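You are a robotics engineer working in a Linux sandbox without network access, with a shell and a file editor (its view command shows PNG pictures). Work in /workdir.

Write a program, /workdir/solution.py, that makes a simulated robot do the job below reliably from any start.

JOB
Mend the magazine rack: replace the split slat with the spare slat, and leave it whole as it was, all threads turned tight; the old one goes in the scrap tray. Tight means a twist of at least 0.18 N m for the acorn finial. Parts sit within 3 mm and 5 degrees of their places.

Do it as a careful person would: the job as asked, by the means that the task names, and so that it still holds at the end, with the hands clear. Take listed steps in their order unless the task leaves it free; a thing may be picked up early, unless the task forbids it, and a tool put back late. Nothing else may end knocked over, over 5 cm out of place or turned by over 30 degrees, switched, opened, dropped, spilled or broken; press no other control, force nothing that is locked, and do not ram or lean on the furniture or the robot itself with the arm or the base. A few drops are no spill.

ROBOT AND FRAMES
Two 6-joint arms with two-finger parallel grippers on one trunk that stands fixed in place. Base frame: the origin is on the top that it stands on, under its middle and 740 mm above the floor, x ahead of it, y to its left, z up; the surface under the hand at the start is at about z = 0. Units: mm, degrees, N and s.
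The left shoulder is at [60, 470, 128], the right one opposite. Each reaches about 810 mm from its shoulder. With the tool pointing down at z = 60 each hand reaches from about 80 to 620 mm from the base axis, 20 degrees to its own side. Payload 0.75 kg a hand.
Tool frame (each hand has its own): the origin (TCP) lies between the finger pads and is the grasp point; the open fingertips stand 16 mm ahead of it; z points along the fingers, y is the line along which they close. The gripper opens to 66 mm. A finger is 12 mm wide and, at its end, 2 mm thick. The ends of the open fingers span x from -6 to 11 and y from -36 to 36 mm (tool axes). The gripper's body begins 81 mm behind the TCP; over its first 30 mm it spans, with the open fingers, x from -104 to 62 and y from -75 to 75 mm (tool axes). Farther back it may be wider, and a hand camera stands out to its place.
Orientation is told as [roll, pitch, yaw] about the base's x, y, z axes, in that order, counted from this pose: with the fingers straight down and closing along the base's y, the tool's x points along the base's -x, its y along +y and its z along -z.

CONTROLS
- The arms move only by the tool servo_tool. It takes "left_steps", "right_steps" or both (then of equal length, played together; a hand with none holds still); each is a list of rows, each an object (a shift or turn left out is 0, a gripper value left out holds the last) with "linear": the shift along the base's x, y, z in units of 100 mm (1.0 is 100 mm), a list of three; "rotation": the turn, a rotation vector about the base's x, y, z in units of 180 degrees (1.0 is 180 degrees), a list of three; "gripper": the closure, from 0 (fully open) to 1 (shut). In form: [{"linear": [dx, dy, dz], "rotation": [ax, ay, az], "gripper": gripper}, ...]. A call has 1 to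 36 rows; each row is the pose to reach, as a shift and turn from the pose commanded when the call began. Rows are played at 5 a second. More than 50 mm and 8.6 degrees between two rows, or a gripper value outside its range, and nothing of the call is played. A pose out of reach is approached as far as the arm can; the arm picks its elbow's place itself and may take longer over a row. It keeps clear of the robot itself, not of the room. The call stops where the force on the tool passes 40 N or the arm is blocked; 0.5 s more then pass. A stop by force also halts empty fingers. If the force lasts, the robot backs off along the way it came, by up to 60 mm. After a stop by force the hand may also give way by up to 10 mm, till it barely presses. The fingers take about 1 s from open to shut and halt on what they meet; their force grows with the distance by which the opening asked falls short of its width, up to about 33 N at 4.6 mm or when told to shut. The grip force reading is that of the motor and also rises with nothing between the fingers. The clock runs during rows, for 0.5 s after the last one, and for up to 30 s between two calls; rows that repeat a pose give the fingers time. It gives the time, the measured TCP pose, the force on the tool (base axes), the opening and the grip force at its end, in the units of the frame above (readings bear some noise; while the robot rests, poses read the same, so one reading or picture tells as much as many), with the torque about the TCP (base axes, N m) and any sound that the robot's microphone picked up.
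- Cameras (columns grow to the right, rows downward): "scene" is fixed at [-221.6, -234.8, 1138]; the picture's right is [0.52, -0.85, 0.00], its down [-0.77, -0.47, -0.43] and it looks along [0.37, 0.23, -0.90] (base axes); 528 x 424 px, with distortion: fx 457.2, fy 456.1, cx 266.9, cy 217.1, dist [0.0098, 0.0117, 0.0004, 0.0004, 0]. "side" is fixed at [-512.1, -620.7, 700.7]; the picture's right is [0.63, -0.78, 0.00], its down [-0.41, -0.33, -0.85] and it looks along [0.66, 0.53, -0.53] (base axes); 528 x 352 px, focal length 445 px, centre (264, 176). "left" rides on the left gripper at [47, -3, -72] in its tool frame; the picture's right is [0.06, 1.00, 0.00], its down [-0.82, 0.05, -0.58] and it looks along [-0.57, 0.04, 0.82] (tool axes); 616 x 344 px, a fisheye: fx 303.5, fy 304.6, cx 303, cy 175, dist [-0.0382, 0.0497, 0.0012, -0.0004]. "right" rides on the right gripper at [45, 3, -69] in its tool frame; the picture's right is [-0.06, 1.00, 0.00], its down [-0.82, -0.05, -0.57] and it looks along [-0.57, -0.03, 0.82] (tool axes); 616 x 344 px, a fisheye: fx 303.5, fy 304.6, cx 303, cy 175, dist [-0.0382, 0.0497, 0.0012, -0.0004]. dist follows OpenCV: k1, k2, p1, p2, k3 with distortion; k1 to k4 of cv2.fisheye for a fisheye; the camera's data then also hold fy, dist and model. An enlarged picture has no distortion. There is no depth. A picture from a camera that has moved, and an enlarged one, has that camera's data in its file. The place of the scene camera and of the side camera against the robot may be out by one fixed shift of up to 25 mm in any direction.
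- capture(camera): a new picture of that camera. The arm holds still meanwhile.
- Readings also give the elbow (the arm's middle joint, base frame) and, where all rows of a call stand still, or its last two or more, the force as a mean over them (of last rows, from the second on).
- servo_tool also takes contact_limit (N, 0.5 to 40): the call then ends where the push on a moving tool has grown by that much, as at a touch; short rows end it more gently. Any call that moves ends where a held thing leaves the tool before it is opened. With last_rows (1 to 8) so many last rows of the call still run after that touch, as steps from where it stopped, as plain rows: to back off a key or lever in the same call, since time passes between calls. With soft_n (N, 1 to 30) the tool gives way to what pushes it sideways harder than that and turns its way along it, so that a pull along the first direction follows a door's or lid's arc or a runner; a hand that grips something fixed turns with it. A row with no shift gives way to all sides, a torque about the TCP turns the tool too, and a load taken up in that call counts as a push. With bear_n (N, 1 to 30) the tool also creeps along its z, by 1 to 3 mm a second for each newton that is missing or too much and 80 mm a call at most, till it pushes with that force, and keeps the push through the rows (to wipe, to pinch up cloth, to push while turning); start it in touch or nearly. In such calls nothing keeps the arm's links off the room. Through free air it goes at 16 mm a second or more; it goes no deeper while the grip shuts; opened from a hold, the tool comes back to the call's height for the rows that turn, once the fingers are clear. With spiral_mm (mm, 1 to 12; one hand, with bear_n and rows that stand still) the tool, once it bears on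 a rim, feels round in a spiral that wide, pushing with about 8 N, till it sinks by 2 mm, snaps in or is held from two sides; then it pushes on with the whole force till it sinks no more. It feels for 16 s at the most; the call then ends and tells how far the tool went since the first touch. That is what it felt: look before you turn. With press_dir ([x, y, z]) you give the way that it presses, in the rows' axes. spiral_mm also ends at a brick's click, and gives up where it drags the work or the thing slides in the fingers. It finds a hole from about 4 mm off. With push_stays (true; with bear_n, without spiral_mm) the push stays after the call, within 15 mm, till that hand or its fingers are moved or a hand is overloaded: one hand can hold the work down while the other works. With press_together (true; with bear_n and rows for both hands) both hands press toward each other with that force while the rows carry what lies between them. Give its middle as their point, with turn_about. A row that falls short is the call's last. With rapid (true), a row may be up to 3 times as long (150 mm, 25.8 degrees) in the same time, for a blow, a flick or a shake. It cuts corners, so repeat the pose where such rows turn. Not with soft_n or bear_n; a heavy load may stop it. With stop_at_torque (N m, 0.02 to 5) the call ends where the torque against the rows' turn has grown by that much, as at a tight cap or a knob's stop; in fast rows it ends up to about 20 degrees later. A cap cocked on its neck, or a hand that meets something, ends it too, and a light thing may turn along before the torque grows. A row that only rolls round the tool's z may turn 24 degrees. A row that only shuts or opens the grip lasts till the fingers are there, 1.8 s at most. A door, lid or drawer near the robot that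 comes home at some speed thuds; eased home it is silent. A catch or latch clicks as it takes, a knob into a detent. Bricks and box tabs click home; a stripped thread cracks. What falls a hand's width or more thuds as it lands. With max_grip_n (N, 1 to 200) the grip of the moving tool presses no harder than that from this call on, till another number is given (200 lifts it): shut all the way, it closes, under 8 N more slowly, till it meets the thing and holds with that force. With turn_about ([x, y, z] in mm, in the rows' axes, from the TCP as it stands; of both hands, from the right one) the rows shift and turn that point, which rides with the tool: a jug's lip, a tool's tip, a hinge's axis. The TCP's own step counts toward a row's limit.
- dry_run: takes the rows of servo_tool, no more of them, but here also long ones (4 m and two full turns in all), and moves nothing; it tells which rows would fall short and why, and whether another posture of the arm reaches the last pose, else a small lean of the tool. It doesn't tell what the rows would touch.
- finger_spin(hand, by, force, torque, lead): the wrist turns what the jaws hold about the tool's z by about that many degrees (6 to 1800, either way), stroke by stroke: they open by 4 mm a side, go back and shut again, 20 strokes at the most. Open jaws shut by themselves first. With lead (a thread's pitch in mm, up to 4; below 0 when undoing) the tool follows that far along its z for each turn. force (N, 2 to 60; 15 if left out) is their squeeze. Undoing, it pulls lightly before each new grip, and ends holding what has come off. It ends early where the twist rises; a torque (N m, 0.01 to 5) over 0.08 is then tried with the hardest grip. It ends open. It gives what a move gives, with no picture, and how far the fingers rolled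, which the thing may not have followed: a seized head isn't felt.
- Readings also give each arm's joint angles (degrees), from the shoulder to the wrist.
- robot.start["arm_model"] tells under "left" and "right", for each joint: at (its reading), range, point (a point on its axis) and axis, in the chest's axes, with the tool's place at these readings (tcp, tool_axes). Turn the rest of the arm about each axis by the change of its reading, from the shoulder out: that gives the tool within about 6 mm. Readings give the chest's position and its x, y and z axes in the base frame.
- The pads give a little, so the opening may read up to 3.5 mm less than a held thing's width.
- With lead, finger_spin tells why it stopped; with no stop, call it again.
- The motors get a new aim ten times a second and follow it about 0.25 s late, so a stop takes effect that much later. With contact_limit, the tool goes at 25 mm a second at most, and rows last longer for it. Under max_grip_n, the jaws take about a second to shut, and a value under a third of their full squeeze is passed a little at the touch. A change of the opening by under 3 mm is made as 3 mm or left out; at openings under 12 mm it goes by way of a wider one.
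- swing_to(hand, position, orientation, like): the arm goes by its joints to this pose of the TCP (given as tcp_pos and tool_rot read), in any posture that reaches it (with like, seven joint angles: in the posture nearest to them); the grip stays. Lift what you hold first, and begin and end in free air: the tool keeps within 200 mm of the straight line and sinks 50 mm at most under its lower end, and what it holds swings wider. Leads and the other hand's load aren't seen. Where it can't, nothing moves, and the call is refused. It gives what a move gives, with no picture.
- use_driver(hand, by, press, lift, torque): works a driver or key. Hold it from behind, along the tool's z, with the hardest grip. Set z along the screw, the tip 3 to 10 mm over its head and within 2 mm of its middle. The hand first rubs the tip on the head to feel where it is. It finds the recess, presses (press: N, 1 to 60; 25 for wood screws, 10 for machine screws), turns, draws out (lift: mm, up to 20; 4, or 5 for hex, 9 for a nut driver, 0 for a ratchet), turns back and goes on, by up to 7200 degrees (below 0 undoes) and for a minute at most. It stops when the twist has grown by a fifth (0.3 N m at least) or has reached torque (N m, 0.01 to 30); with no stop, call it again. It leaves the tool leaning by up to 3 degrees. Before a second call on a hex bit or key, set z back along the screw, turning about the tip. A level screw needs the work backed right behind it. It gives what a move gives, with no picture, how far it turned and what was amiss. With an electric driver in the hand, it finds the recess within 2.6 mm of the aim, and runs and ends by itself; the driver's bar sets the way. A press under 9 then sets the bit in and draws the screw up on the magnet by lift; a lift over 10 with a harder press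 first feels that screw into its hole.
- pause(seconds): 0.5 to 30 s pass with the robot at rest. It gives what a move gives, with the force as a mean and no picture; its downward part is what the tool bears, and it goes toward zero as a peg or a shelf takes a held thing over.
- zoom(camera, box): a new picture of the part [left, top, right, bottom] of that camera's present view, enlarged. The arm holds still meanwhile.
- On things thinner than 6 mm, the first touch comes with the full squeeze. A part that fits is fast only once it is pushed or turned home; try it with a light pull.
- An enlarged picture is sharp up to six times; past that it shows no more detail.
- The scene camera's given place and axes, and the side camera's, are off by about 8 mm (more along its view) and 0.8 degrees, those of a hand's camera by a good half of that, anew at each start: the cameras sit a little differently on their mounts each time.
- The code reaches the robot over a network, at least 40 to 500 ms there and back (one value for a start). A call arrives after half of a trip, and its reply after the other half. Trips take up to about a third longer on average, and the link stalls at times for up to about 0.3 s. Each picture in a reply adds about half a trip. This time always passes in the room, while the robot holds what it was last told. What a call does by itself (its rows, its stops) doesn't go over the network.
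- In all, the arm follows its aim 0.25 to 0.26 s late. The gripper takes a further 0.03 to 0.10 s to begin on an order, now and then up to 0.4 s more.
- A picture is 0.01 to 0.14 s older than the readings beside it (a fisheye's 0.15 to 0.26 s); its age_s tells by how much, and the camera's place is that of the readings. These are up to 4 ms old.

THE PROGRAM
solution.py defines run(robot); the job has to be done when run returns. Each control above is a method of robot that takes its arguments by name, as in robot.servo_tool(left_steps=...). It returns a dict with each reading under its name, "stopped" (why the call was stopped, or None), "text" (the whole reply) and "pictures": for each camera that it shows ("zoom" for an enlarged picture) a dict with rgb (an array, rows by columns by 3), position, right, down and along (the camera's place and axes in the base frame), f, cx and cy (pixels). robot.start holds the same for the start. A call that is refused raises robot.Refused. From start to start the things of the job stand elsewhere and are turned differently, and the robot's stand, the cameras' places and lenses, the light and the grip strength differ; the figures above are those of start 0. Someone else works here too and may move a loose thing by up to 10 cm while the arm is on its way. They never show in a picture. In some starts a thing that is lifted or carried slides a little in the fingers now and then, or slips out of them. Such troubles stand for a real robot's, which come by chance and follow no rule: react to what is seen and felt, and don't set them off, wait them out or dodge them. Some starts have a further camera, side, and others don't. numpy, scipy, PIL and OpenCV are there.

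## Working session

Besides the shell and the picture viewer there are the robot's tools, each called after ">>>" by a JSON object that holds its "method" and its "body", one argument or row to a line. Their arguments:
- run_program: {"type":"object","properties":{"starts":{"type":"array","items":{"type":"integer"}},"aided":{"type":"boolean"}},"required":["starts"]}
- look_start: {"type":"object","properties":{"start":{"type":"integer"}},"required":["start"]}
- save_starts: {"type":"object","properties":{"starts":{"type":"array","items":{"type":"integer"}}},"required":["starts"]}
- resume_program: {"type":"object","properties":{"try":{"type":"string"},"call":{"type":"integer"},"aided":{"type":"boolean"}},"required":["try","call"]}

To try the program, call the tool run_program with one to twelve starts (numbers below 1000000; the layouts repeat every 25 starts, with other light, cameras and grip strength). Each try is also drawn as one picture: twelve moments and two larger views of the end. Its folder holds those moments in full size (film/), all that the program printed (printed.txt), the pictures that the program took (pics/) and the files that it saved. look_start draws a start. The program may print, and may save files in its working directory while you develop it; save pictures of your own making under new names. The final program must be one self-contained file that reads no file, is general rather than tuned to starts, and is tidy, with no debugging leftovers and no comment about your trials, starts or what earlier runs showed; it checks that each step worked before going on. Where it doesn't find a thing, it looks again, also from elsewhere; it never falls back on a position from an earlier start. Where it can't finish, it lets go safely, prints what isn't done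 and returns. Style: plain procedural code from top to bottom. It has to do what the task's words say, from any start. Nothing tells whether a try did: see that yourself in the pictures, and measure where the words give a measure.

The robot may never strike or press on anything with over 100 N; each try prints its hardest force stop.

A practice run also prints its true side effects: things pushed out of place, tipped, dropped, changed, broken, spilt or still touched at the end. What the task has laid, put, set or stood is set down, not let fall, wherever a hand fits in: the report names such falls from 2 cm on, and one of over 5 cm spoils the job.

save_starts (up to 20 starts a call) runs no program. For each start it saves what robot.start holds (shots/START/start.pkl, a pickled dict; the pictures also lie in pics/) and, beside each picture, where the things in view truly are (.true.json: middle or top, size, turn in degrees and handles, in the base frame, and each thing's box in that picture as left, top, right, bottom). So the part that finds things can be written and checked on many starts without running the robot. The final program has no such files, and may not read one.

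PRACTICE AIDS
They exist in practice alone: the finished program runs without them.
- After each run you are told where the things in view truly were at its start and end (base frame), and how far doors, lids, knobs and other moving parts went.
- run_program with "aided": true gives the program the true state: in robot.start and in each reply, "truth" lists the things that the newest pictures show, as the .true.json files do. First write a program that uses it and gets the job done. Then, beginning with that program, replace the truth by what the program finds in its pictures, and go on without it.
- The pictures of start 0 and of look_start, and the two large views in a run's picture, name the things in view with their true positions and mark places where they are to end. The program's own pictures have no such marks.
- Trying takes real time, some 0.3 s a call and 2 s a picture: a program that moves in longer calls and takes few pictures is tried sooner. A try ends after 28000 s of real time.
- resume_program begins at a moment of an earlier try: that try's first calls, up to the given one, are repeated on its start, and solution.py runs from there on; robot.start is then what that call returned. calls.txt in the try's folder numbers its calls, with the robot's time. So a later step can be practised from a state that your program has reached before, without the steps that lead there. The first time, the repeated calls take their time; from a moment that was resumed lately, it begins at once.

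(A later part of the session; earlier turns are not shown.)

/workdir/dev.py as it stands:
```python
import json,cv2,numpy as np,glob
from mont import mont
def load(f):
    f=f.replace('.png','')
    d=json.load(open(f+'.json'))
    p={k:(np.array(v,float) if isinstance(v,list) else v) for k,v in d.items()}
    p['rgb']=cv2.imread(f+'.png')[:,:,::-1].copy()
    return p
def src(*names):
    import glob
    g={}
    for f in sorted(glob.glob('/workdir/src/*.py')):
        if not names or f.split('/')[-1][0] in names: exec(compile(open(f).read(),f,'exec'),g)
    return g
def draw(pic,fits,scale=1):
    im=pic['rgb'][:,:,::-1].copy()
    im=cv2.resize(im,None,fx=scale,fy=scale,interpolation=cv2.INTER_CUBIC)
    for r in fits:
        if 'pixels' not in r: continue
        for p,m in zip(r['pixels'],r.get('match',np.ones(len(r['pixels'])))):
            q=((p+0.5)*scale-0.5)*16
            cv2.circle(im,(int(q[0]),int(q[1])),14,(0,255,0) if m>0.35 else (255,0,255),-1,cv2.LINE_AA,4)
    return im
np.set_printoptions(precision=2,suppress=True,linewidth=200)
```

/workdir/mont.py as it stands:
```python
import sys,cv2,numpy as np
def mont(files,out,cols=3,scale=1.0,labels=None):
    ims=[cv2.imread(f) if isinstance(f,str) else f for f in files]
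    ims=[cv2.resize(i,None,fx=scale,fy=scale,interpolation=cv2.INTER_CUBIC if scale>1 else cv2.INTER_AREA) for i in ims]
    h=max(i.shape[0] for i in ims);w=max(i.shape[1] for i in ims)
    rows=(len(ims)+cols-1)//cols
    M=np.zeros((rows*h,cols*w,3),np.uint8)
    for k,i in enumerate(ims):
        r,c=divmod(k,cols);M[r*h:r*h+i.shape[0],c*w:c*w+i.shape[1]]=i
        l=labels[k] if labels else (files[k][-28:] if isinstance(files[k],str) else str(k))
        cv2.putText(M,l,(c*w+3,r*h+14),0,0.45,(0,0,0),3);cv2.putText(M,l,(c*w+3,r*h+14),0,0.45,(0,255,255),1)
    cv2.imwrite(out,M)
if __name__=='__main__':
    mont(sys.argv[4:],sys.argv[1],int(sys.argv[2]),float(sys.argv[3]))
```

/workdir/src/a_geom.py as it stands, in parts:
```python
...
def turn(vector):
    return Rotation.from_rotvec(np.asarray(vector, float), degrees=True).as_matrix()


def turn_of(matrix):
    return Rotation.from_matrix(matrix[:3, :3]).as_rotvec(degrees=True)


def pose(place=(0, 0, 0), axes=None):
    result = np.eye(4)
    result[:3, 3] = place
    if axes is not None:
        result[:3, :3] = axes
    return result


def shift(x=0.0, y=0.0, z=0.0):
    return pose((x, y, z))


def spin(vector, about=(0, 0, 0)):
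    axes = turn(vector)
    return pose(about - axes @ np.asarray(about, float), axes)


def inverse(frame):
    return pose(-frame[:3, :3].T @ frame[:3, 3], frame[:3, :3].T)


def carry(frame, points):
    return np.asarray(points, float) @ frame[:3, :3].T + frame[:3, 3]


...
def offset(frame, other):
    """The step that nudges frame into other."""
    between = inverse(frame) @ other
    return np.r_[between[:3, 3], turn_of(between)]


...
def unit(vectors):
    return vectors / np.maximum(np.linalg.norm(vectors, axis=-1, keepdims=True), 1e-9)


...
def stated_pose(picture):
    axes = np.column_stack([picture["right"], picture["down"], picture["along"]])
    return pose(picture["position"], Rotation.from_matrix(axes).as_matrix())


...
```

View /workdir/start0/pics/000_scene.png

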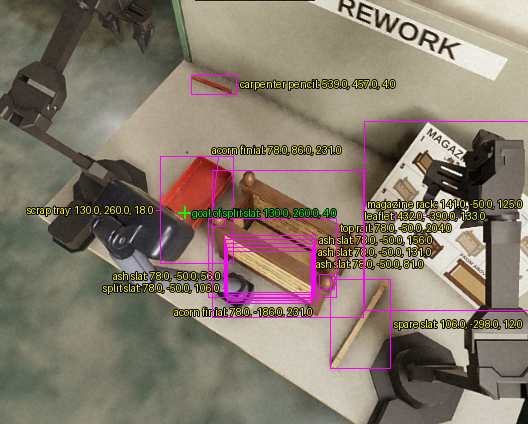

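View /workdir/start0/pics/000_side.png

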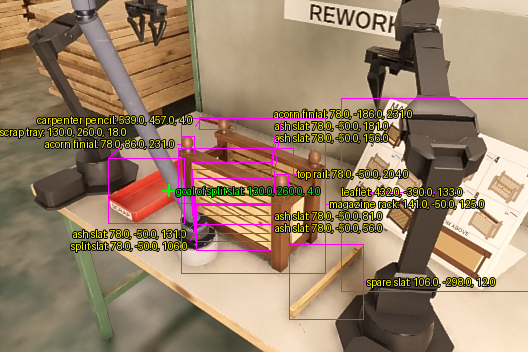

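```bash
cd /workdir && ls shots/0 shots/0/pics && cat shots/0/pics/*scene.true.json && python3 -c "
import pickle
d=pickle.load(open('shots/0/start.pkl','rb'))
print(d.keys()); print(d['arm_model']['left']); print(d['text'][:3000])"; cat t9.py t8.py
```

```text
shots/0:
pics
start.pkl

shots/0/pics:
000_left.json
000_left.png
000_left.true.json
000_right.json
000_right.png
000_right.true.json
000_scene.json
000_scene.png
000_scene.true.json
000_side.json
000_side.png
000_side.true.json
{"time_s": 0.0, "things": [{"name": "ash slat", "centre": [78.0, -50.0, 56.0], "size": [260.0, 12.0, 25.0], "yaw": -90.0, "tilt": 0, "foot_top_z": [44.0, 69.0], "box": [227, 251, 311, 303]}, {"name": "ash slat", "centre": [78.0, -50.0, 81.0], "size": [260.0, 12.0, 25.0], "yaw": -90.0, "tilt": 0, "foot_top_z": [69.0, 94.0], "box": [227, 247, 312, 300]}, {"name": "spare slat", "centre": [106.0, -298.0, 12.0], "size": [260.0, 12.0, 25.0], "yaw": -3.0, "tilt": 0, "foot_top_z": [0.0, 25.0], "box": [330, 279, 390, 368]}, {"name": "ash slat", "centre": [78.0, -50.0, 131.0], "size": [260.0, 12.0, 25.0], "yaw": -90.0, "tilt": 0, "foot_top_z": [119.0, 143.0], "box": [225, 239, 314, 294]}, {"name": "ash slat", "centre": [78.0, -50.0, 156.0], "size": [260.0, 12.0, 25.0], "yaw": -90.0, "tilt": 0, "foot_top_z": [143.0, 168.0], "box": [224, 235, 315, 292]}, {"name": "ash slat", "centre": [78.0, -50.0, 181.0], "size": [260.0, 12.0, 25.0], "yaw": -90.0, "tilt": 0, "foot_top_z": [168.0, 193.0]}, {"name": "top rail", "centre": [78.0, -50.0, 204.0], "size": [312.0, 32.0, 16.0], "yaw": -90.0, "tilt": 0, "foot_top_z": [196.0, 212.0], "box": [208, 218, 336, 297]}, {"name": "acorn finial", "centre": [78.0, 86.0, 231.0], "size": [28.0, 28.0, 38.0], "yaw": -90.0, "tilt": 0, "foot_top_z": [212.0, 250.0], "box": [212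, 211, 225, 226]}, {"name": "acorn finial", "centre": [78.0, -186.0, 231.0], "size": [28.0, 28.0, 38.0], "yaw": -90.0, "tilt": 0, "foot_top_z": [212.0, 250.0], "box": [319, 274, 334, 289]}, {"name": "split slat", "centre": [78.0, -50.0, 106.0], "size": [260.0, 12.0, 25.0], "yaw": -90.0, "tilt": 0, "foot_top_z": [94.0, 119.0], "box": [226, 243, 313, 298]}, {"name": "scrap", "top": [130.0, 260.0, 4.0], "size": [114.0, 304.0], "yaw": -90.0}, {"name": "leaflet", "centre": [432.0, -390.0, 133.0], "size": [420.0, 193.0, 265.0], "yaw": -105.0, "tilt": 0, "foot_top_z": [0.0, 265.0], "box": [364, 121, 538, 310]}, {"name": "magazine rack", "centre": [141.0, -50.0, 125.0], "size": [312.0, 154.0, 250.0], "yaw": -90.0, "tilt": 0, "foot_top_z": [0.0, 250.0], "box": [212, 170, 363, 317]}, {"name": "carpenter pencil", "centre": [539.0, 457.0, 4.0], "size": [145.0, 14.0, 7.0], "yaw": -84.0, "tilt": 0, "foot_top_z": [0.0, 7.0], "box": [191, 75, 236, 94]}, {"name": "scrap tray", "centre": [130.0, 260.0, 18.0], "size": [120.0, 310.0, 35.0], "yaw": -90.0, "tilt": 0, "foot_top_z": [0.0, 35.0], "box": [160, 156, 233, 263]}]}dict_keys(['stopped', 'text', 'clock', 'left_tcp_pos', 'left_tool_rot', 'left_contact_force', 'left_wrist_torque', 'left_opening', 'left_grip_force', 'left_joint angles', 'left_elbow', 'right_tcp_pos', 'right_tool_rot', 'right_contact_force', 'right_wrist_torque', 'right_opening', 'right_grip_force', 'right_joint angles', 'right_elbow', 'chest position', 'chest axes', 'pictures', 'arm_model'])
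{'at': [0.16, -16.1, 0.0, 80.22, -0.15, 116.59, -0.12], 'range': [[-175.0, 175.0], [-104.0, 70.0], [0.0, 0.0], [2.0, 178.0], [-175.0, 175.0], [-105.0, 126.0], [-175.0, 175.0]], 'point': [[60.0, 470.0, -48.0], [60.0, 470.0, 0.0], [60.0, 470.0, 0.0], [34.0, 470.1, 304.8], [213.9, 469.6, 392.1], [303.9, 469.3, 435.7], [302.6, 469.6, 331.0]], 'axis': [[0.0, 0.0, -1.0], [0.0027, 1.0, 0.0], [0.0, 0.0, 0.0], [0.0027, 1.0, 0.0], [-0.8997, 0.0024, -0.4365], [0.0016, 1.0, 0.0023], [0.0123, -0.0024, 0.9999]], 'slides': [False, False, False, False, False, False, False], 'tcp': [301.5, 469.8, 236.0], 'tool_axes': [[-0.9999, 0.0028, 0.0115], [0.0028, 1.0, 0.0023], [-0.0115, 0.0024, -0.9999]]}
clock: 0.0
left_tcp_pos: [301.6, 469.8, 364.1]
left_tool_rot: [0.1, 0.7, -0.2]
left_contact_force: [-0.1, -0.7, -0.3]
left_wrist_torque: [-0.02, 0.05, 0.02]
left_opening: 66.1
left_grip_force: 0.0
left_joint angles: [0.2, -16.1, 0.0, 80.2, -0.1, 116.6, -0.1]
left_elbow: [34.1, 470.1, 433.1]
right_tcp_pos: [271.9, -318.5, 367.1]
right_tool_rot: [-0.5, 0.4, -0.3]
right_contact_force: [0.5, -0.1, -1.0]
right_wrist_torque: [0.0, -0.02, 0.01]
right_opening: 66.1
right_grip_force: 0.0
right_joint angles: [35.7, -12.3, 0.0, 76.0, -0.1, 117.0, 35.8]
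right_elbow: [55.0, -473.1, 434.0]
chest position: [0.2, -0.1, 128.0]
chest axes: [[1.0, 0.0, 0.0], [0.0, 1.0, 0.0], [0.0, 0.0, 1.0]]
from dev import *
globals().update(src('a'))
im=np.full((5*250,5*330,3),255,np.uint8)
for s in range(25):
    th={}
    for f in glob.glob(f'shots/{s}/pics/*.true.json'):
        for t in json.load(open(f))['things']: th[t['name']]=t
    r,c=divmod(s,5)
    def P(p): return (int(c*330+150-p[1]/4),int(r*250+200-p[0]/4))
    def rect(ctr,size,yaw,col):
        pts=[carry(upright(ctr[0],ctr[1],0,yaw),(a*size[0]/2,b*size[1]/2,0)) for a,b in((1,1),(1,-1),(-1,-1),(-1,1))]
        cv2.polylines(im,[np.array([P(p) for p in pts])],True,col,1,cv2.LINE_AA);return pts
    rk=th['magazine rack']['centre']
    rect(rk,(312,154),-90,(0,80,160));rect((165+62,rk[1]+72),(312,156),-90,(0,200,0))
    rect((rk[0]-11,rk[1]+310),(120,310),-90,(0,0,255))
    for n in('leaflet','spare slat'):
        pts=rect(th[n]['centre'],th[n]['size'],th[n]['yaw'],(0,0,0))
        if n=='leaflet': print(s,rk[:2],pts[2][:2].round(),pts[3][:2].round(),end=' | ')
    print()
    for y in(-470,470): cv2.circle(im,P((60,y)),25,(100,100,100),1)
    cv2.circle(im,P((0,0)),10,(100,100,100),1);cv2.putText(im,str(s),(c*330+5,r*250+40),0,0.6,(0,0,0),1)
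cv2.imwrite('v/a.png',im)
from dev import *
import pickle
globals().update(src('a','b','c'))
def tcp(read,h): return pose(read[h+'_tcp_pos'],Rotation.from_euler('xyz',read[h+'_tool_rot'],degrees=True).as_matrix()@FINGERS_DOWN)
ims=[]
for s in(0,2,14):
    D,st=pickle.load(open(f'runs/008_start{s}/data.pkl','rb'));h='left'
    M=inverse(tcp(st,h))@stated_pose(st['pictures'][h]);G=inverse(M)
    for p,op in [(st['pictures'][h],st['left_opening'])]+[(d['pic'],d['read']['left_opening']) for d in D[:8]]:
        F=finger_solids(op)
        r=fit(p,F[:2],G,freedom_about(G,np.eye(4),(4,4,8),.5),placed(F[2:],G),spacing=3)
        print(s,op,offset(M,inverse(r['pose'])),'%.2f'%r['share'])
```

```bash
cd /workdir && cat > t10.py <<'EOF'
from dev import *
import pickle
globals().update(src('a'))
J=[0,1,3,4,5,6]
def chain(m,q):
    T=shift(z=128);ax=[];pt=[]
    for k,j in enumerate(J):
        a=unit(np.array(m['axis'][j]));p=np.array(m['point'][j])
        ax.append(T[:3,:3]@a);pt.append(carry(T,p));T=T@spin(a*(q[k]-m['at'][j]),p)
    return T@pose(m['tcp'],Rotation.from_matrix(np.array(m['tool_axes']).T).as_matrix()),np.array(ax),np.array(pt)
def tcp(read,h): return pose(read[h+'_tcp_pos'],Rotation.from_euler('xyz',read[h+'_tool_rot'],degrees=True).as_matrix()@FINGERS_DOWN)
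def ik(m,T,q):
    q=q.copy()
    for i in range(20):
        F,ax,pt=chain(m,q)
        Jm=np.vstack([np.cross(ax,F[:3,3]-pt).T*np.pi/180,ax.T])
        e=np.r_[T[:3,3]-F[:3,3],turn_of(T[:3,:3]@F[:3,:3].T)]
        q+=np.linalg.solve(Jm,e)
    return q
if __name__=='__main__':
  for s in (0,2):
    D,st=pickle.load(open(f'runs/008_start{s}/data.pkl','rb'))
    for h in ('left',):
        m=st['arm_model'][h];qp=None
        for d in D:
            if d['h']!=h or d['tag']!='rack': continue
            r=d['read'];q=np.array(r[h+'_joint angles'])[J];T=tcp(r,h)
            qr=ik(m,T,q);qc=ik(m,pose(d['cmd'][0],d['cmd'][1]),q)
            F,ax,pt=chain(m,q);tau=np.sum(ax*(np.cross(T[:3,3]-pt,r[h+'_contact_force'])/1000+r[h+'_wrist_torque']),1)
            if qp is not None: print('fk',np.abs(qr-q).max().round(2),'mv',(qr-qp).round(0),'c-r',qc-qr,'tau',tau)
            qp=qr
EOF
python3 t10.py
```

```text
fk 0.1 mv [ 21.  18. -18. -14.  -2.  -1.] c-r [ 0.18  0.15 -0.44 -0.23  0.44  0.72] tau [0.11 1.15 3.47 0.08 1.95 0.02]
fk 0.15 mv [ 4.  5. -9. -3.  4. 20.] c-r [-0.03 -0.17  0.1   0.15  0.2   0.98] tau [ 0.09  1.11  2.58  0.11  1.55 -0.  ]
fk 0.09 mv [ -6.  12. -25.  14.  19. -26.] c-r [ 0.1  -0.69  1.2  -0.45 -0.37  0.08] tau [ 0.94  1.85  3.51 -0.08  2.78  0.08]
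fk 0.07 mv [ -4.   2.   3.  -1. -13.   7.] c-r [ 0.05 -0.24  0.49 -0.16  0.08  0.91] tau [-0.45 -2.51 -2.21  0.12 -0.81 -0.06]
fk 0.07 mv [  5. -51.  62. -10. -21.  30.] c-r [ 0.18 -0.6   0.67 -0.01  0.02  1.01] tau [-0.27 -0.61 -2.94 -0.07 -1.3   0.03]
fk 0.1 mv [ -9.  18. -18.  20.   8. -24.] c-r [-0.05  0.01 -0.01  0.24  0.26  0.16] tau [ 1.16  0.71  3.11 -0.16  1.63  0.02]
fk 0.09 mv [ -2.  10. -15. -16.  22. -11.] c-r [-0.02 -0.05  0.27 -0.43  0.12  0.26] tau [ 0.24  0.92  3.11 -0.03  1.45 -0.07]
fk 0.08 mv [  3.   0.  -1. -12.  -1.   7.] c-r [ 0.15 -0.42  0.51 -0.2  -0.35  1.3 ] tau [-0.05  1.14  2.98  0.21  1.76 -0.07]
fk 0.04 mv [-11. -12.  24.  27. -32. -15.] c-r [ 0.11 -0.81  0.63 -0.09 -0.19  0.34] tau [-0.43  0.07 -3.21  0.28 -2.06 -0.08]
fk 0.15 mv [ 25.  42. -70. -22.  43.  17.] c-r [ 0.68 -4.55  9.58 -0.79 -4.01  1.1 ] tau [ 0.06  1.19  1.81  0.11  1.89 -0.05]
fk 0.08 mv [-35. -41.  64.  28. -26. -15.] c-r [ 1.39 -0.26 -0.16 -0.88  0.37  1.3 ] tau [-0.64 -0.43 -3.14  0.36 -2.11  0.  ]
fk 0.03 mv [ 30.  -5.   2. -26.   1.  34.] c-r [ 0.81  0.5  -0.94 -0.28  1.44  1.35] tau [ 0.03  0.88 -0.81  0.05 -1.42 -0.06]
fk 0.05 mv [  5.  34. -35.  -1.   7.  -7.] c-r [ 0.61  1.21 -2.37 -0.26  2.1   0.65] tau [-0.16  1.83  4.35  0.    2.97 -0.03]
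fk 0.11 mv [-12.  -9.  10.  10.  -7. -27.] c-r [ 0.74 -0.16 -1.07 -0.73  1.14  0.79] tau [-0.49 -0.98 -4.13  0.04 -2.96  0.07]
fk 0.08 mv [ 3.  7. -7. -0. 12. 13.] c-r [ 0.97  1.53 -2.69 -0.68  2.06  1.23] tau [ 0.19  1.41  3.78 -0.23  2.47  0.02]
fk 0.07 mv [ 1.  1. -6. -5. -5.  9.] c-r [ 0.98  1.87 -3.28 -0.76  1.89  1.25] tau [-0.14  1.48  3.79 -0.13  3.19 -0.06]
fk 0.1 mv [-3. -8. 11.  5.  0. -8.] c-r [ 0.91  0.42 -2.21 -0.78  2.18  1.14] tau [-0.38 -0.39 -3.69  0.02 -3.3   0.03]
fk 0.06 mv [ 15.   2.   2. -11. -14.  21.] c-r [ 0.68  1.69 -2.83 -0.17  2.04  1.19] tau [ 0.23 -0.45  0.13  0.17  0.59 -0.04]
fk 0.07 mv [-33. -14.  17.  25.   7. -49.] c-r [ 1.63  0.01 -1.35 -1.27  0.87  1.62] tau [-0.29  0.4  -0.91 -0.04 -1.27  0.08]
fk 0.16 mv [ 23.  21. -26. -10.  -2.  36.] c-r [ 0.68  2.7  -5.34 -0.28  3.49  1.55] tau [ 0.46  2.06  4.4  -0.24  2.99 -0.04]
fk 0.06 mv [ -7. -27.  34. -11.  -5. -12.] c-r [ 0.94  0.03 -0.57 -0.89  0.78  1.44] tau [-0.1  -0.51 -3.33  0.11 -1.76  0.01]
fk 0.09 mv [ 21.  19. -18. -15.  -2.  -1.] c-r [ 0.1  -0.34  0.22 -0.06  0.15  0.67] tau [-0.06  0.97  3.2   0.01  1.89  0.01]
fk 0.18 mv [ 4.  5. -8. -4.  4. 20.] c-r [-0.   -0.05 -0.08  0.44  0.56  1.05] tau [-0.51  0.91  2.85 -0.14  1.88 -0.05]
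fk 0.23 mv [ -6.  11. -25.  14.  18. -27.] c-r [-0.09 -0.43  0.54  0.19  0.32  0.37] tau [ 0.14  1.21  3.12 -0.28  2.79  0.06]
fk 0.12 mv [ -4.   2.   1.  -0. -12.   8.] c-r [-0.02 -0.82  1.71 -0.1  -0.44  0.63] tau [ 0.19 -1.39 -1.35  0.3  -0.58 -0.02]
fk 0.11 mv [  5. -51.  63. -11. -22.  30.] c-r [-0.27 -0.78  0.9   0.52 -0.21  0.39] tau [-0.27 -0.1  -2.11 -0.09 -1.25 -0.02]
fk 0.06 mv [ -9.  19. -18.  20.   7. -24.] c-r [-0.32 -0.19  0.14  0.52  0.35 -0.08] tau [ 0.53  0.33  2.48 -0.35  1.51 -0.  ]
fk 0.04 mv [ -3.  10. -15. -16.  22. -11.] c-r [-0.08 -0.34  0.7  -0.23  0.11  0.26] tau [0.47 0.66 2.8  0.17 1.44 0.  ]
fk 0.07 mv [  2.   0.  -1. -12.  -1.   7.] c-r [ 0.15 -0.76  0.97 -0.04 -0.48  1.17] tau [-0.29  0.24  0.92 -0.05  0.82 -0.01]
fk 0.07 mv [-10. -12.  24.  26. -32. -15.] c-r [-0.38 -1.03  0.76  0.54 -0.03  0.08] tau [-0.35  0.07 -2.61  0.22 -1.69  0.01]
fk 0.36 mv [ 25.  43. -72. -22.  44.  17.] c-r [ 0.8   2.03 -3.31 -0.78  2.94  0.9 ] tau [-0.38  0.32  1.11 -0.06  1.59 -0.07]
fk 0.04 mv [-35. -42.  67.  28. -28. -15.] c-r [ 1.33 -0.03 -0.86 -0.72  1.04  1.56] tau [-0.78  0.09 -2.43  0.14 -1.85  0.04]
fk 0.03 mv [ 30.  -6.   2. -26.   2.  35.] c-r [ 0.82  0.89 -1.6   0.25  1.42  1.29] tau [ 0.11  1.11  1.37  0.11 -0.04 -0.05]
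fk 0.1 mv [  5.  33. -34.  -1.   6.  -7.] c-r [ 0.71  2.13 -3.74 -0.15  2.75  0.57] tau [-0.11  1.66  3.79  0.05  2.48 -0.01]
fk 0.1 mv [-12.  -9.  10.  11.  -7. -28.] c-r [ 1.15  0.31 -2.18 -1.2   1.95  0.99] tau [-0.41 -0.34 -3.54  0.   -2.84  0.05]
fk 0.08 mv [ 4.  7. -8. -1. 12. 13.] c-r [ 0.96  1.77 -3.13 -0.39  2.43  1.24] tau [ 0.19  0.88  3.37 -0.08  2.4  -0.05]
fk 0.08 mv [ 1.  1. -5. -5. -5.  9.] c-r [ 0.9   2.16 -4.01 -0.4   2.87  1.29] tau [-0.26 -0.13  0.99 -0.06  1.27 -0.03]
fk 0.08 mv [-3. -7. 11.  5.  1. -8.] c-r [ 0.75  0.49 -2.26 -0.48  2.35  1.06] tau [-0.09 -0.13 -3.27  0.12 -3.06  0.06]
fk 0.08 mv [ 15.   1.   3. -11. -14.  21.] c-r [ 0.52  2.11 -3.58  0.05  2.47  1.04] tau [ 0.02 -0.2   0.86  0.11  1.09 -0.  ]
fk 0.07 mv [-33. -14.  16.  26.   8. -49.] c-r [ 1.68 -0.1  -1.12 -1.53  0.99  1.4 ] tau [-0.57  0.38 -2.52  0.2  -2.38  0.06]
fk 0.13 mv [ 23.  22. -26. -11.  -1.  36.] c-r [ 0.72  2.33 -4.46 -0.21  3.07  1.38] tau [ 0.35  0.55  2.1  -0.15  1.79  0.02]
fk 0.09 mv [ -7. -28.  36. -11.  -6. -12.] c-r [ 1.05  0.43 -1.17 -1.04  1.3   1.63] tau [ 0.39  0.2  -2.27  0.36 -1.64 -0.  ]
```

```bash
cd /workdir && cat > solution.py <<'EOF'
import sys; sys.path.insert(0,'/workdir')
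from t10 import *
def run(robot):
    h='left';m=robot.start['arm_model'][h];log=[]
    T0=pose((200,40,300),turn(Z*-90)@FINGERS_DOWN)
    rpy=Rotation.from_matrix(T0[:3,:3]@FINGERS_DOWN).as_euler('xyz',degrees=True)
    r=robot.swing_to(hand=h,position=list(T0[:3,3]),orientation=list(rpy))
    print(r['text'])
    cmd=[T0]
    q0=ik(m,T0,np.array(r[h+'_joint angles'])[J])
    def go(qc,tag,hold=0):
        T=chain(m,qc)[0];C=cmd[0]
        d=T[:3,3]-C[:3,3];w=turn_of(T[:3,:3]@C[:3,:3].T)
        n=int(max(1,np.ceil(np.linalg.norm(d)/30),np.ceil(np.linalg.norm(w)/6)))
        rows=[{'linear':list(d*k/n/100),'rotation':list(w*k/n/180)} for k in list(range(1,n+1))+[n]*hold]
        r=robot.servo_tool(left_steps=rows);cmd[0]=T
        log.append((tag,qc.copy(),ik(m,tcp(r,h),qc),r[h+'_contact_force'],r[h+'_wrist_torque'],r['clock']))
    go(q0,'0');go(q0,'0',5)
    for j in range(6):
        e=np.eye(6)[j];s=0.15 if j<3 else 0.25
        go(q0-3*e,j);go(q0,j);go(q0,j,4)
        for k in list(range(-1,-10,-1))+list(range(-8,2)): go(q0+k*s*e,j)
        go(q0+3*e,j);go(q0,j);go(q0,j,4)
    pickle.dump((log,q0),open('log.pkl','wb'))
EOF
```

```text
(no output)
```

>>> {"method": "run_program", "body": {
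  "starts": [0,2]
}}

```text
start 0: the program ran to its end; ended at 153 s after 153 calls; force stops 0; side effects: none; picture: runs/009_start0/film.png
truly, at the start (base frame, mm): ash slat middle [78.0, -50.0, 56.0], turned -90.0 degrees; ash slat middle [78.0, -50.0, 81.0], turned -90.0 degrees; spare slat middle [106.0, -298.0, 12.0], turned -3.0 degrees; ash slat middle [78.0, -50.0, 131.0], turned -90.0 degrees; ash slat middle [78.0, -50.0, 156.0], turned -90.0 degrees; ash slat middle [78.0, -50.0, 181.0], turned -90.0 degrees; top rail middle [78.0, -50.0, 204.0], turned -90.0 degrees; acorn finial middle [78.0, 86.0, 231.0], turned -90.0 degrees; acorn finial middle [78.0, -186.0, 231.0], turned -90.0 degrees; split slat middle [78.0, -50.0, 106.0], turned -90.0 degrees; scrap top [130.0, 260.0, 4.0], turned -90.0 degrees; leaflet middle [432.0, -390.0, 133.0], turned -105.0 degrees; magazine rack middle [141.0, -50.0, 125.0], turned -90.0 degrees; carpenter pencil middle [539.0, 457.0, 4.0], turned -84.0 degrees; scrap tray middle [130.0, 260.0, 18.0], turned -90.0 degrees
truly, at the end (base frame, mm): ash slat middle [78.0, -50.0, 56.0], turned -90.0 degrees; ash slat middle [78.0, -50.0, 81.0], turned -90.0 degrees; spare slat middle [106.0, -298.0, 12.0], turned -3.0 degrees; ash slat middle [78.0, -50.0, 131.0], turned -90.0 degrees; ash slat middle [78.0, -50.0, 156.0], turned -90.0 degrees; ash slat middle [78.0, -50.0, 181.0], turned -90.0 degrees; top rail middle [78.0, -50.0, 204.0], turned -90.0 degrees; acorn finial middle [78.0, 86.0, 231.0], turned -90.0 degrees; acorn finial middle [78.0, -186.0, 231.0], turned -90.0 degrees; split slat middle [78.0, -50.0, 106.0], turned -90.0 degrees; scrap top [130.0, 260.0, 4.0],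 turned -90.0 degrees; magazine rack middle [141.0, -50.0, 125.0], turned -90.0 degrees; leaflet middle [432.0, -390.0, 133.0], turned -105.0 degrees; scrap tray middle [130.0, 260.0, 18.0], turned -90.0 degrees
clock: 2.2
left_tcp_pos: [200.1, 40.3, 293.5]
left_tool_rot: [-0.4, 1.1, -89.7]
left_contact_force: [-4.3, 15.7, -10.4]
left_wrist_torque: [0.04, -0.07, 0.05]
left_opening: 66.1
left_grip_force: 0.1
left_joint angles: [71.9, 24.8, 0.0, 42.0, 0.0, 114.3, -17.8]
left_elbow: [116.0, 299.0, 375.0]
right_tcp_pos: [271.9, -318.6, 367.1]
right_tool_rot: [-0.5, 0.5, -0.3]
right_contact_force: [0.0, -0.8, -1.1]
right_wrist_torque: [0.13, -0.17, 0.03]
right_opening: 66.1
right_grip_force: 0.1
right_joint angles: [35.6, -12.3, 0.0, 76.0, -0.1, 117.0, 35.8]
right_elbow: [55.0, -473.1, 434.0]
chest position: [0.2, -0.1, 128.0]
chest axes: [[1.0, 0.0, 0.0], [0.0, 1.0, 0.0], [0.0, 0.0, 1.0]]

start 2: the program ran to its end; ended at 137 s after 153 calls; force stops 0; side effects: none; picture: runs/009_start2/film.png
truly, at the start (base frame, mm): ash slat middle [78.0, -50.0, 56.0], turned -90.0 degrees; ash slat middle [78.0, -50.0, 81.0], turned -90.0 degrees; spare slat middle [140.0, -295.0, 12.0], turned 5.0 degrees; ash slat middle [78.0, -50.0, 131.0], turned -90.0 degrees; ash slat middle [78.0, -50.0, 156.0], turned -90.0 degrees; ash slat middle [78.0, -50.0, 181.0], turned -90.0 degrees; top rail middle [78.0, -50.0, 204.0], turned -90.0 degrees; acorn finial middle [78.0, 86.0, 231.0], turned -90.0 degrees; acorn finial middle [78.0, -186.0, 231.0], turned -90.0 degrees; split slat middle [78.0, -50.0, 106.0], turned -90.0 degrees; scrap top [130.0, 260.0, 4.0], turned -90.0 degrees; leaflet middle [469.0, -336.0, 133.0], turned -91.0 degrees; magazine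 rack middle [141.0, -50.0, 125.0], turned -90.0 degrees; carpenter pencil middle [539.0, 457.0, 4.0], turned -84.0 degrees; scrap tray middle [130.0, 260.0, 18.0], turned -90.0 degrees
truly, at the end (base frame, mm): ash slat middle [78.0, -50.0, 56.0], turned -90.0 degrees; ash slat middle [78.0, -50.0, 81.0], turned -90.0 degrees; spare slat middle [140.0, -295.0, 12.0], turned 5.0 degrees; ash slat middle [78.0, -50.0, 131.0], turned -90.0 degrees; ash slat middle [78.0, -50.0, 156.0], turned -90.0 degrees; ash slat middle [78.0, -50.0, 181.0], turned -90.0 degrees; top rail middle [78.0, -50.0, 204.0], turned -90.0 degrees; acorn finial middle [78.0, 86.0, 231.0], turned -90.0 degrees; acorn finial middle [78.0, -186.0, 231.0], turned -90.0 degrees; split slat middle [78.0, -50.0, 106.0], turned -90.0 degrees; scrap top [130.0, 260.0, 4.0], turned -90.0 degrees; magazine rack middle [141.0, -50.0, 125.0], turned -90.0 degrees; leaflet middle [469.0, -336.0, 133.0], turned -91.0 degrees; scrap tray middle [130.0, 260.0, 18.0], turned -90.0 degrees
clock: 2.2
left_tcp_pos: [199.6, 40.8, 294.1]
left_tool_rot: [-0.4, 1.0, -89.9]
left_contact_force: [-2.9, 9.2, -4.7]
left_wrist_torque: [0.23, 0.07, 0.01]
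left_opening: 66.0
left_grip_force: 0.2
left_joint angles: [71.9, 24.7, 0.0, 42.2, 0.1, 114.3, -18.0]
left_elbow: [115.9, 299.1, 375.9]
right_tcp_pos: [290.5, -301.2, 366.9]
right_tool_rot: [-0.4, 0.3, 0.1]
right_contact_force: [1.0, 1.7, 2.8]
right_wrist_torque: [-0.19, 0.13, -0.02]
right_opening: 66.0
right_grip_force: 0.1
right_joint angles: [36.3, -7.8, 0.0, 71.4, -0.1, 116.9, 36.1]
right_elbow: [75.0, -459.0, 433.0]
chest position: [-0.0, 0.2, 128.1]
chest axes: [[1.0, 0.0, 0.0], [0.0, 1.0, 0.0], [0.0, 0.0, 1.0]]
```

```bash
cd /workdir && cat > t11.py <<'EOF'
from dev import *
import pickle
for s in (0,2):
    log,q0=pickle.load(open(f'runs/009_start{s}/log.pkl','rb'))
    print(s,log[0][2]-q0,log[1][2]-q0)
    for j in range(6):
        L=[l for l in log if l[0]==j]
        print(j,'cmd',' '.join('%5.2f'%(l[1]-q0)[j] for l in L))
        print(j,'got',' '.join('%5.2f'%(l[2]-q0)[j] for l in L))
        print('   others',(L[-1][2]-q0))
EOF
python3 t11.py
```

```text
0 [-0.05  0.24  0.97  0.08 -0.13  0.28] [-0.06  0.34  0.75  0.08 -0.02  0.28]
0 cmd -3.00  0.00  0.00 -0.15 -0.30 -0.45 -0.60 -0.75 -0.90 -1.05 -1.20 -1.35 -1.20 -1.05 -0.90 -0.75 -0.60 -0.45 -0.30 -0.15  0.00  0.15  3.00  0.00  0.00
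0 got -2.98 -0.13 -0.12 -0.13 -0.23 -0.25 -0.36 -0.53 -0.62 -0.95 -1.08 -1.14 -1.15 -1.15 -1.12 -1.03 -0.79 -0.66 -0.44 -0.22 -0.21 -0.12  2.92  0.06  0.05
   others [ 0.05  0.84  0.74 -0.13 -0.25 -0.09]
1 cmd -3.00  0.00  0.00 -0.15 -0.30 -0.45 -0.60 -0.75 -0.90 -1.05 -1.20 -1.35 -1.20 -1.05 -0.90 -0.75 -0.60 -0.45 -0.30 -0.15  0.00  0.15  3.00  0.00  0.00
1 got -1.17 -0.34 -0.26 -0.20  0.19  0.18  0.16  0.12  0.10  0.09  0.12  0.13  0.17  0.18  0.21 -0.01  0.10  0.08  0.09  0.10  0.29  0.27  3.14  1.45  1.38
   others [ 0.09  1.38  0.66  0.01 -0.15  0.  ]
2 cmd -3.00  0.00  0.00 -0.15 -0.30 -0.45 -0.60 -0.75 -0.90 -1.05 -1.20 -1.35 -1.20 -1.05 -0.90 -0.75 -0.60 -0.45 -0.30 -0.15  0.00  0.15  3.00  0.00  0.00
2 got -2.80 -0.26 -0.25 -0.13 -0.13 -0.26  0.11  0.06 -0.27 -0.22 -1.21 -1.30 -1.17 -1.22 -0.91  0.02  0.04  0.10  0.05  0.01  0.44  0.49  2.56  0.18  0.17
   others [-0.05  1.14  0.17  0.11  0.3  -0.1 ]
3 cmd -3.00  0.00  0.00 -0.25 -0.50 -0.75 -1.00 -1.25 -1.50 -1.75 -2.00 -2.25 -2.00 -1.75 -1.50 -1.25 -1.00 -0.75 -0.50 -0.25  0.00  0.25  3.00  0.00  0.00
3 got -2.70 -0.47 -0.36 -0.29 -0.64 -0.64 -0.88 -1.19 -1.43 -1.67 -1.91 -2.22 -2.22 -2.22 -1.74 -1.66 -1.08 -1.08 -0.94 -0.64 -0.05 -0.02  2.79  0.29  0.32
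   others [ 0.12  0.87  0.66  0.32 -0.17  0.06]
4 cmd -3.00  0.00  0.00 -0.25 -0.50 -0.75 -1.00 -1.25 -1.50 -1.75 -2.00 -2.25 -2.00 -1.75 -1.50 -1.25 -1.00 -0.75 -0.50 -0.25  0.00  0.25  3.00  0.00  0.00
4 got -2.73 -0.37 -0.29 -0.21 -0.62 -0.50 -0.57 -1.30 -1.30 -2.09 -2.16 -2.10 -2.06 -2.20 -2.19 -1.67 -1.61 -0.88 -0.70 -0.80 -0.47 -0.49  2.14 -0.14 -0.15
   others [-0.12  0.84  1.34  0.08 -0.15  0.02]
5 cmd -3.00  0.00  0.00 -0.25 -0.50 -0.75 -1.00 -1.25 -1.50 -1.75 -2.00 -2.25 -2.00 -1.75 -1.50 -1.25 -1.00 -0.75 -0.50 -0.25  0.00  0.25  3.00  0.00  0.00
5 got -2.88 -0.46 -0.46 -0.46 -0.44 -0.46 -0.77 -0.91 -1.07 -1.25 -1.94 -2.13 -2.19 -1.73 -1.73 -1.29 -1.28 -0.83 -0.83 -0.39 -0.04 -0.04  2.58  0.38  0.38
   others [ 0.02  0.68  1.07 -0.12 -0.42  0.38]
2 [-0.02  0.14  1.02  0.08 -0.09  0.02] [-0.08  0.38  0.69  0.11 -0.09 -0.03]
0 cmd -3.00  0.00  0.00 -0.15 -0.30 -0.45 -0.60 -0.75 -0.90 -1.05 -1.20 -1.35 -1.20 -1.05 -0.90 -0.75 -0.60 -0.45 -0.30 -0.15  0.00  0.15  3.00  0.00  0.00
0 got -3.14  0.01  0.00 -0.01 -0.07 -0.31 -0.37 -0.63 -0.72 -0.84 -1.09 -1.22 -1.22 -1.22 -1.22 -1.02 -0.86 -0.68 -0.50 -0.43 -0.22 -0.04  3.01 -0.03 -0.03
   others [-0.03  0.59  0.47  0.08  0.01  0.01]
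1 cmd -3.00  0.00  0.00 -0.15 -0.30 -0.45 -0.60 -0.75 -0.90 -1.05 -1.20 -1.35 -1.20 -1.05 -0.90 -0.75 -0.60 -0.45 -0.30 -0.15  0.00  0.15  3.00  0.00  0.00
1 got -1.39 -0.07  0.18  0.22  0.33  0.31  0.36  0.29  0.30  0.38  0.27  0.36  0.26  0.29  0.23  0.25  0.15  0.19  0.32  0.21  0.20  0.71  3.13  1.97  1.95
   others [-0.02  1.95  0.18  0.09  0.21  0.03]
2 cmd -3.00  0.00  0.00 -0.15 -0.30 -0.45 -0.60 -0.75 -0.90 -1.05 -1.20 -1.35 -1.20 -1.05 -0.90 -0.75 -0.60 -0.45 -0.30 -0.15  0.00  0.15  3.00  0.00  0.00
2 got -2.28  0.30  0.37  0.43  0.34 -0.26 -0.35 -0.54 -0.45 -0.49 -1.01 -1.13 -1.09 -0.43 -0.38 -0.44 -0.29 -0.28  0.61  0.20  0.32  0.32  3.02  0.44  0.34
   others [-0.03  1.22  0.34  0.12  0.05  0.02]
3 cmd -3.00  0.00  0.00 -0.25 -0.50 -0.75 -1.00 -1.25 -1.50 -1.75 -2.00 -2.25 -2.00 -1.75 -1.50 -1.25 -1.00 -0.75 -0.50 -0.25  0.00  0.25  3.00  0.00  0.00
3 got -2.83 -0.36 -0.33 -0.22 -0.22 -0.67 -0.67 -1.02 -1.47 -1.57 -1.81 -2.16 -2.16 -1.92 -1.71 -1.33 -1.33 -0.88 -0.88 -0.33 -0.33  0.05  2.76  0.18  0.22
   others [-0.03  1.02  0.66  0.22 -0.04 -0.03]
4 cmd -3.00  0.00  0.00 -0.25 -0.50 -0.75 -1.00 -1.25 -1.50 -1.75 -2.00 -2.25 -2.00 -1.75 -1.50 -1.25 -1.00 -0.75 -0.50 -0.25  0.00  0.25  3.00  0.00  0.00
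4 got -2.65 -0.60 -0.62 -0.45 -0.51 -0.61 -1.02 -0.97 -1.53 -1.54 -2.15 -2.08 -2.31 -2.06 -2.16 -1.13 -1.13 -0.88 -0.74 -0.67 -0.45 -0.34  2.62  0.40  0.31
   others [-0.02  0.93  0.31 -0.09  0.31 -0.05]
5 cmd -3.00  0.00  0.00 -0.25 -0.50 -0.75 -1.00 -1.25 -1.50 -1.75 -2.00 -2.25 -2.00 -1.75 -1.50 -1.25 -1.00 -0.75 -0.50 -0.25  0.00  0.25  3.00  0.00  0.00
5 got -2.95 -0.25 -0.25 -0.24 -0.24 -0.64 -0.94 -0.92 -1.33 -1.63 -1.63 -2.02 -2.02 -1.72 -1.72 -1.31 -1.34 -0.94 -0.64 -0.64 -0.34  0.07  2.67  0.27  0.27
   others [ 0.01  0.68  1.09 -0.12 -0.44  0.27]
```

```bash
cd /workdir && cat > t12.py <<'EOF'
from t10 import *
for s in (0,2):
    D,st=pickle.load(open(f'runs/008_start{s}/data.pkl','rb'))
    for h in ('left','right'):
        M=inverse(tcp(st,h))@stated_pose(st['pictures'][h])
        o=np.array([offset(M,inverse(tcp(d['read'],h))@stated_pose(d['pic'])) for d in D if d['h']==h and d['tag']=='rack'])
        print(s,h,M[:3,3],o.mean(0),o.std(0),np.abs(o).max(0))
print({k:v for k,v in D[12]['pic'].items() if k!='rgb'})
print({k:v for k,v in D[1]['pic'].items() if k!='rgb'})
print({k:v for k,v in st['pictures']['scene'].items() if k!='rgb'})
EOF
python3 t12.py; cat t6.py; cat t4.py | head -50
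```

```text
0 left [ 48.07  -2.14 -71.72] [-1.4   0.01 -0.39  0.07 -0.03  0.03] [0.17 0.2  0.25 0.03 0.04 0.04] [1.74 0.36 1.16 0.13 0.09 0.09]
0 right [ 45.59   2.57 -68.11] [ 0.4   0.03 -0.04 -0.03 -0.04  0.  ] [0.14 0.17 0.19 0.03 0.03 0.03] [0.65 0.39 0.43 0.09 0.1  0.07]
2 left [ 46.02  -4.14 -69.53] [ 1.42  1.03  1.02 -0.02  0.04  0.07] [0.32 0.25 0.24 0.05 0.04 0.04] [2.07 1.42 1.65 0.19 0.13 0.12]
2 right [ 47.19   2.96 -71.  ] [-0.48 -0.39 -0.22  0.09  0.06 -0.  ] [0.17 0.22 0.22 0.02 0.03 0.02] [0.76 0.75 0.68 0.13 0.13 0.05]
{'position': array([238.8, 130.1, 365.4]), 'right': array([ 0.99, -0.09,  0.08]), 'down': array([-0.11, -0.75,  0.65]), 'along': array([ 0.  , -0.65, -0.76]), 'f': 303.5, 'cx': 303.0, 'cy': 175.0, 'fy': 304.6, 'dist': array([-0.04,  0.05,  0.  , -0.  ]), 'model': 'fisheye', 'age_s': 0.195}
{'position': array([339.1, 307.5, 399.6]), 'right': array([0.57, 0.82, 0.07]), 'down': array([ 0.76, -0.56,  0.33]), 'along': array([ 0.31, -0.14, -0.94]), 'f': 461.6, 'cx': 291.2, 'cy': 228.4, 'age_s': 0.203}
{'position': array([-242.5, -136.6, 1171.9]), 'right': array([ 0.28, -0.96,  0.  ]), 'down': array([-0.88, -0.26, -0.39]), 'along': array([ 0.37,  0.11, -0.92]), 'f': 510.4, 'cx': 266.9, 'cy': 217.1, 'fy': 509.2, 'dist': array([0.01, 0.01, 0.  , 0.  , 0.  ]), 'model': 'radial', 'age_s': 0.112}
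from dev import *
import pickle,time
globals().update(src('a','b','c'))
def tcp(read,h): return pose(read[h+'_tcp_pos'],Rotation.from_euler('xyz',read[h+'_tool_rot'],degrees=True).as_matrix()@FINGERS_DOWN)
S=rack_solids();Tr=shift(78,-50,0);out=[];ims=[]
for s in (0,2,14):
    D,st=pickle.load(open(f'runs/008_start{s}/data.pkl','rb'))
    for h in('left','right'):
        p=st['pictures'][h];M=inverse(tcp(st,h))@stated_pose(p);G=inverse(M)
        F=finger_solids(st[h+'_opening'])
        r=fit(p,F[:2],G,freedom_about(G,np.eye(4),(4,4,8),.5),placed(F[2:],G),spacing=3)
        M=inverse(r['pose']);F=placed(F,inverse(M));E=np.eye(4);first=True
        for d in D:
            if d['h']!=h or d['tag']!='rack':continue
            T=tcp(d['read'],h);G=inverse(T@E@M)@Tr;t=time.time()
            r=fit(d['pic'],S,G,freedom_about(G,inverse(M),6 if first else 4,3 if first else 1.5),F)
            Tt=Tr@inverse(r['pose'])@inverse(M)
            if r['share']>0.45: E=inverse(T)@Tt;first=False
            if s==0 or r['share']<0.5: print(s,h,'%.2f %d'%(r['share'],r['count']),Tt[:3,3]-T[:3,3],offset(T,Tt)[3:],np.array(d['read'][h+'_joint angles']),np.sqrt(np.diag(r['cover']))[:3],'%.2f'%(time.time()-t))
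            if r['share']<0.5: ims.append(draw(d['pic'],[r]))
            out.append(dict(s=s,h=h,T=T,Tt=Tt,M=M,q=np.array(d['read'][h+'_joint angles']),F=np.array(d['read'][h+'_contact_force']),Tq=np.array(d['read'][h+'_wrist_torque']),share=r['share'],model=st['arm_model'][h],chest=st['chest position'],cmd=d['cmd']))
pickle.dump(out,open('cal.pkl','wb'))
if ims: mont(ims[:6],'v/a.png',2)
from dev import *
import pickle
globals().update(src('a','b','c'))
def tcp(read,h): return pose(read[h+'_tcp_pos'],Rotation.from_euler('xyz',read[h+'_tool_rot'],degrees=True).as_matrix()@FINGERS_DOWN)
for s in (0,2,14):
    D,st=pickle.load(open(f'runs/008_start{s}/data.pkl','rb'))
    for h in('left','right'):
        M=np.array([offset(np.eye(4),inverse(tcp(d['read'],h))@stated_pose(d['pic'])) for d in D if d['h']==h and d['tag']=='rack'])
        print(s,h,M.mean(0),M.std(0), offset(np.eye(4),inverse(tcp(st,h))@stated_pose(st['pictures'][h])))
```

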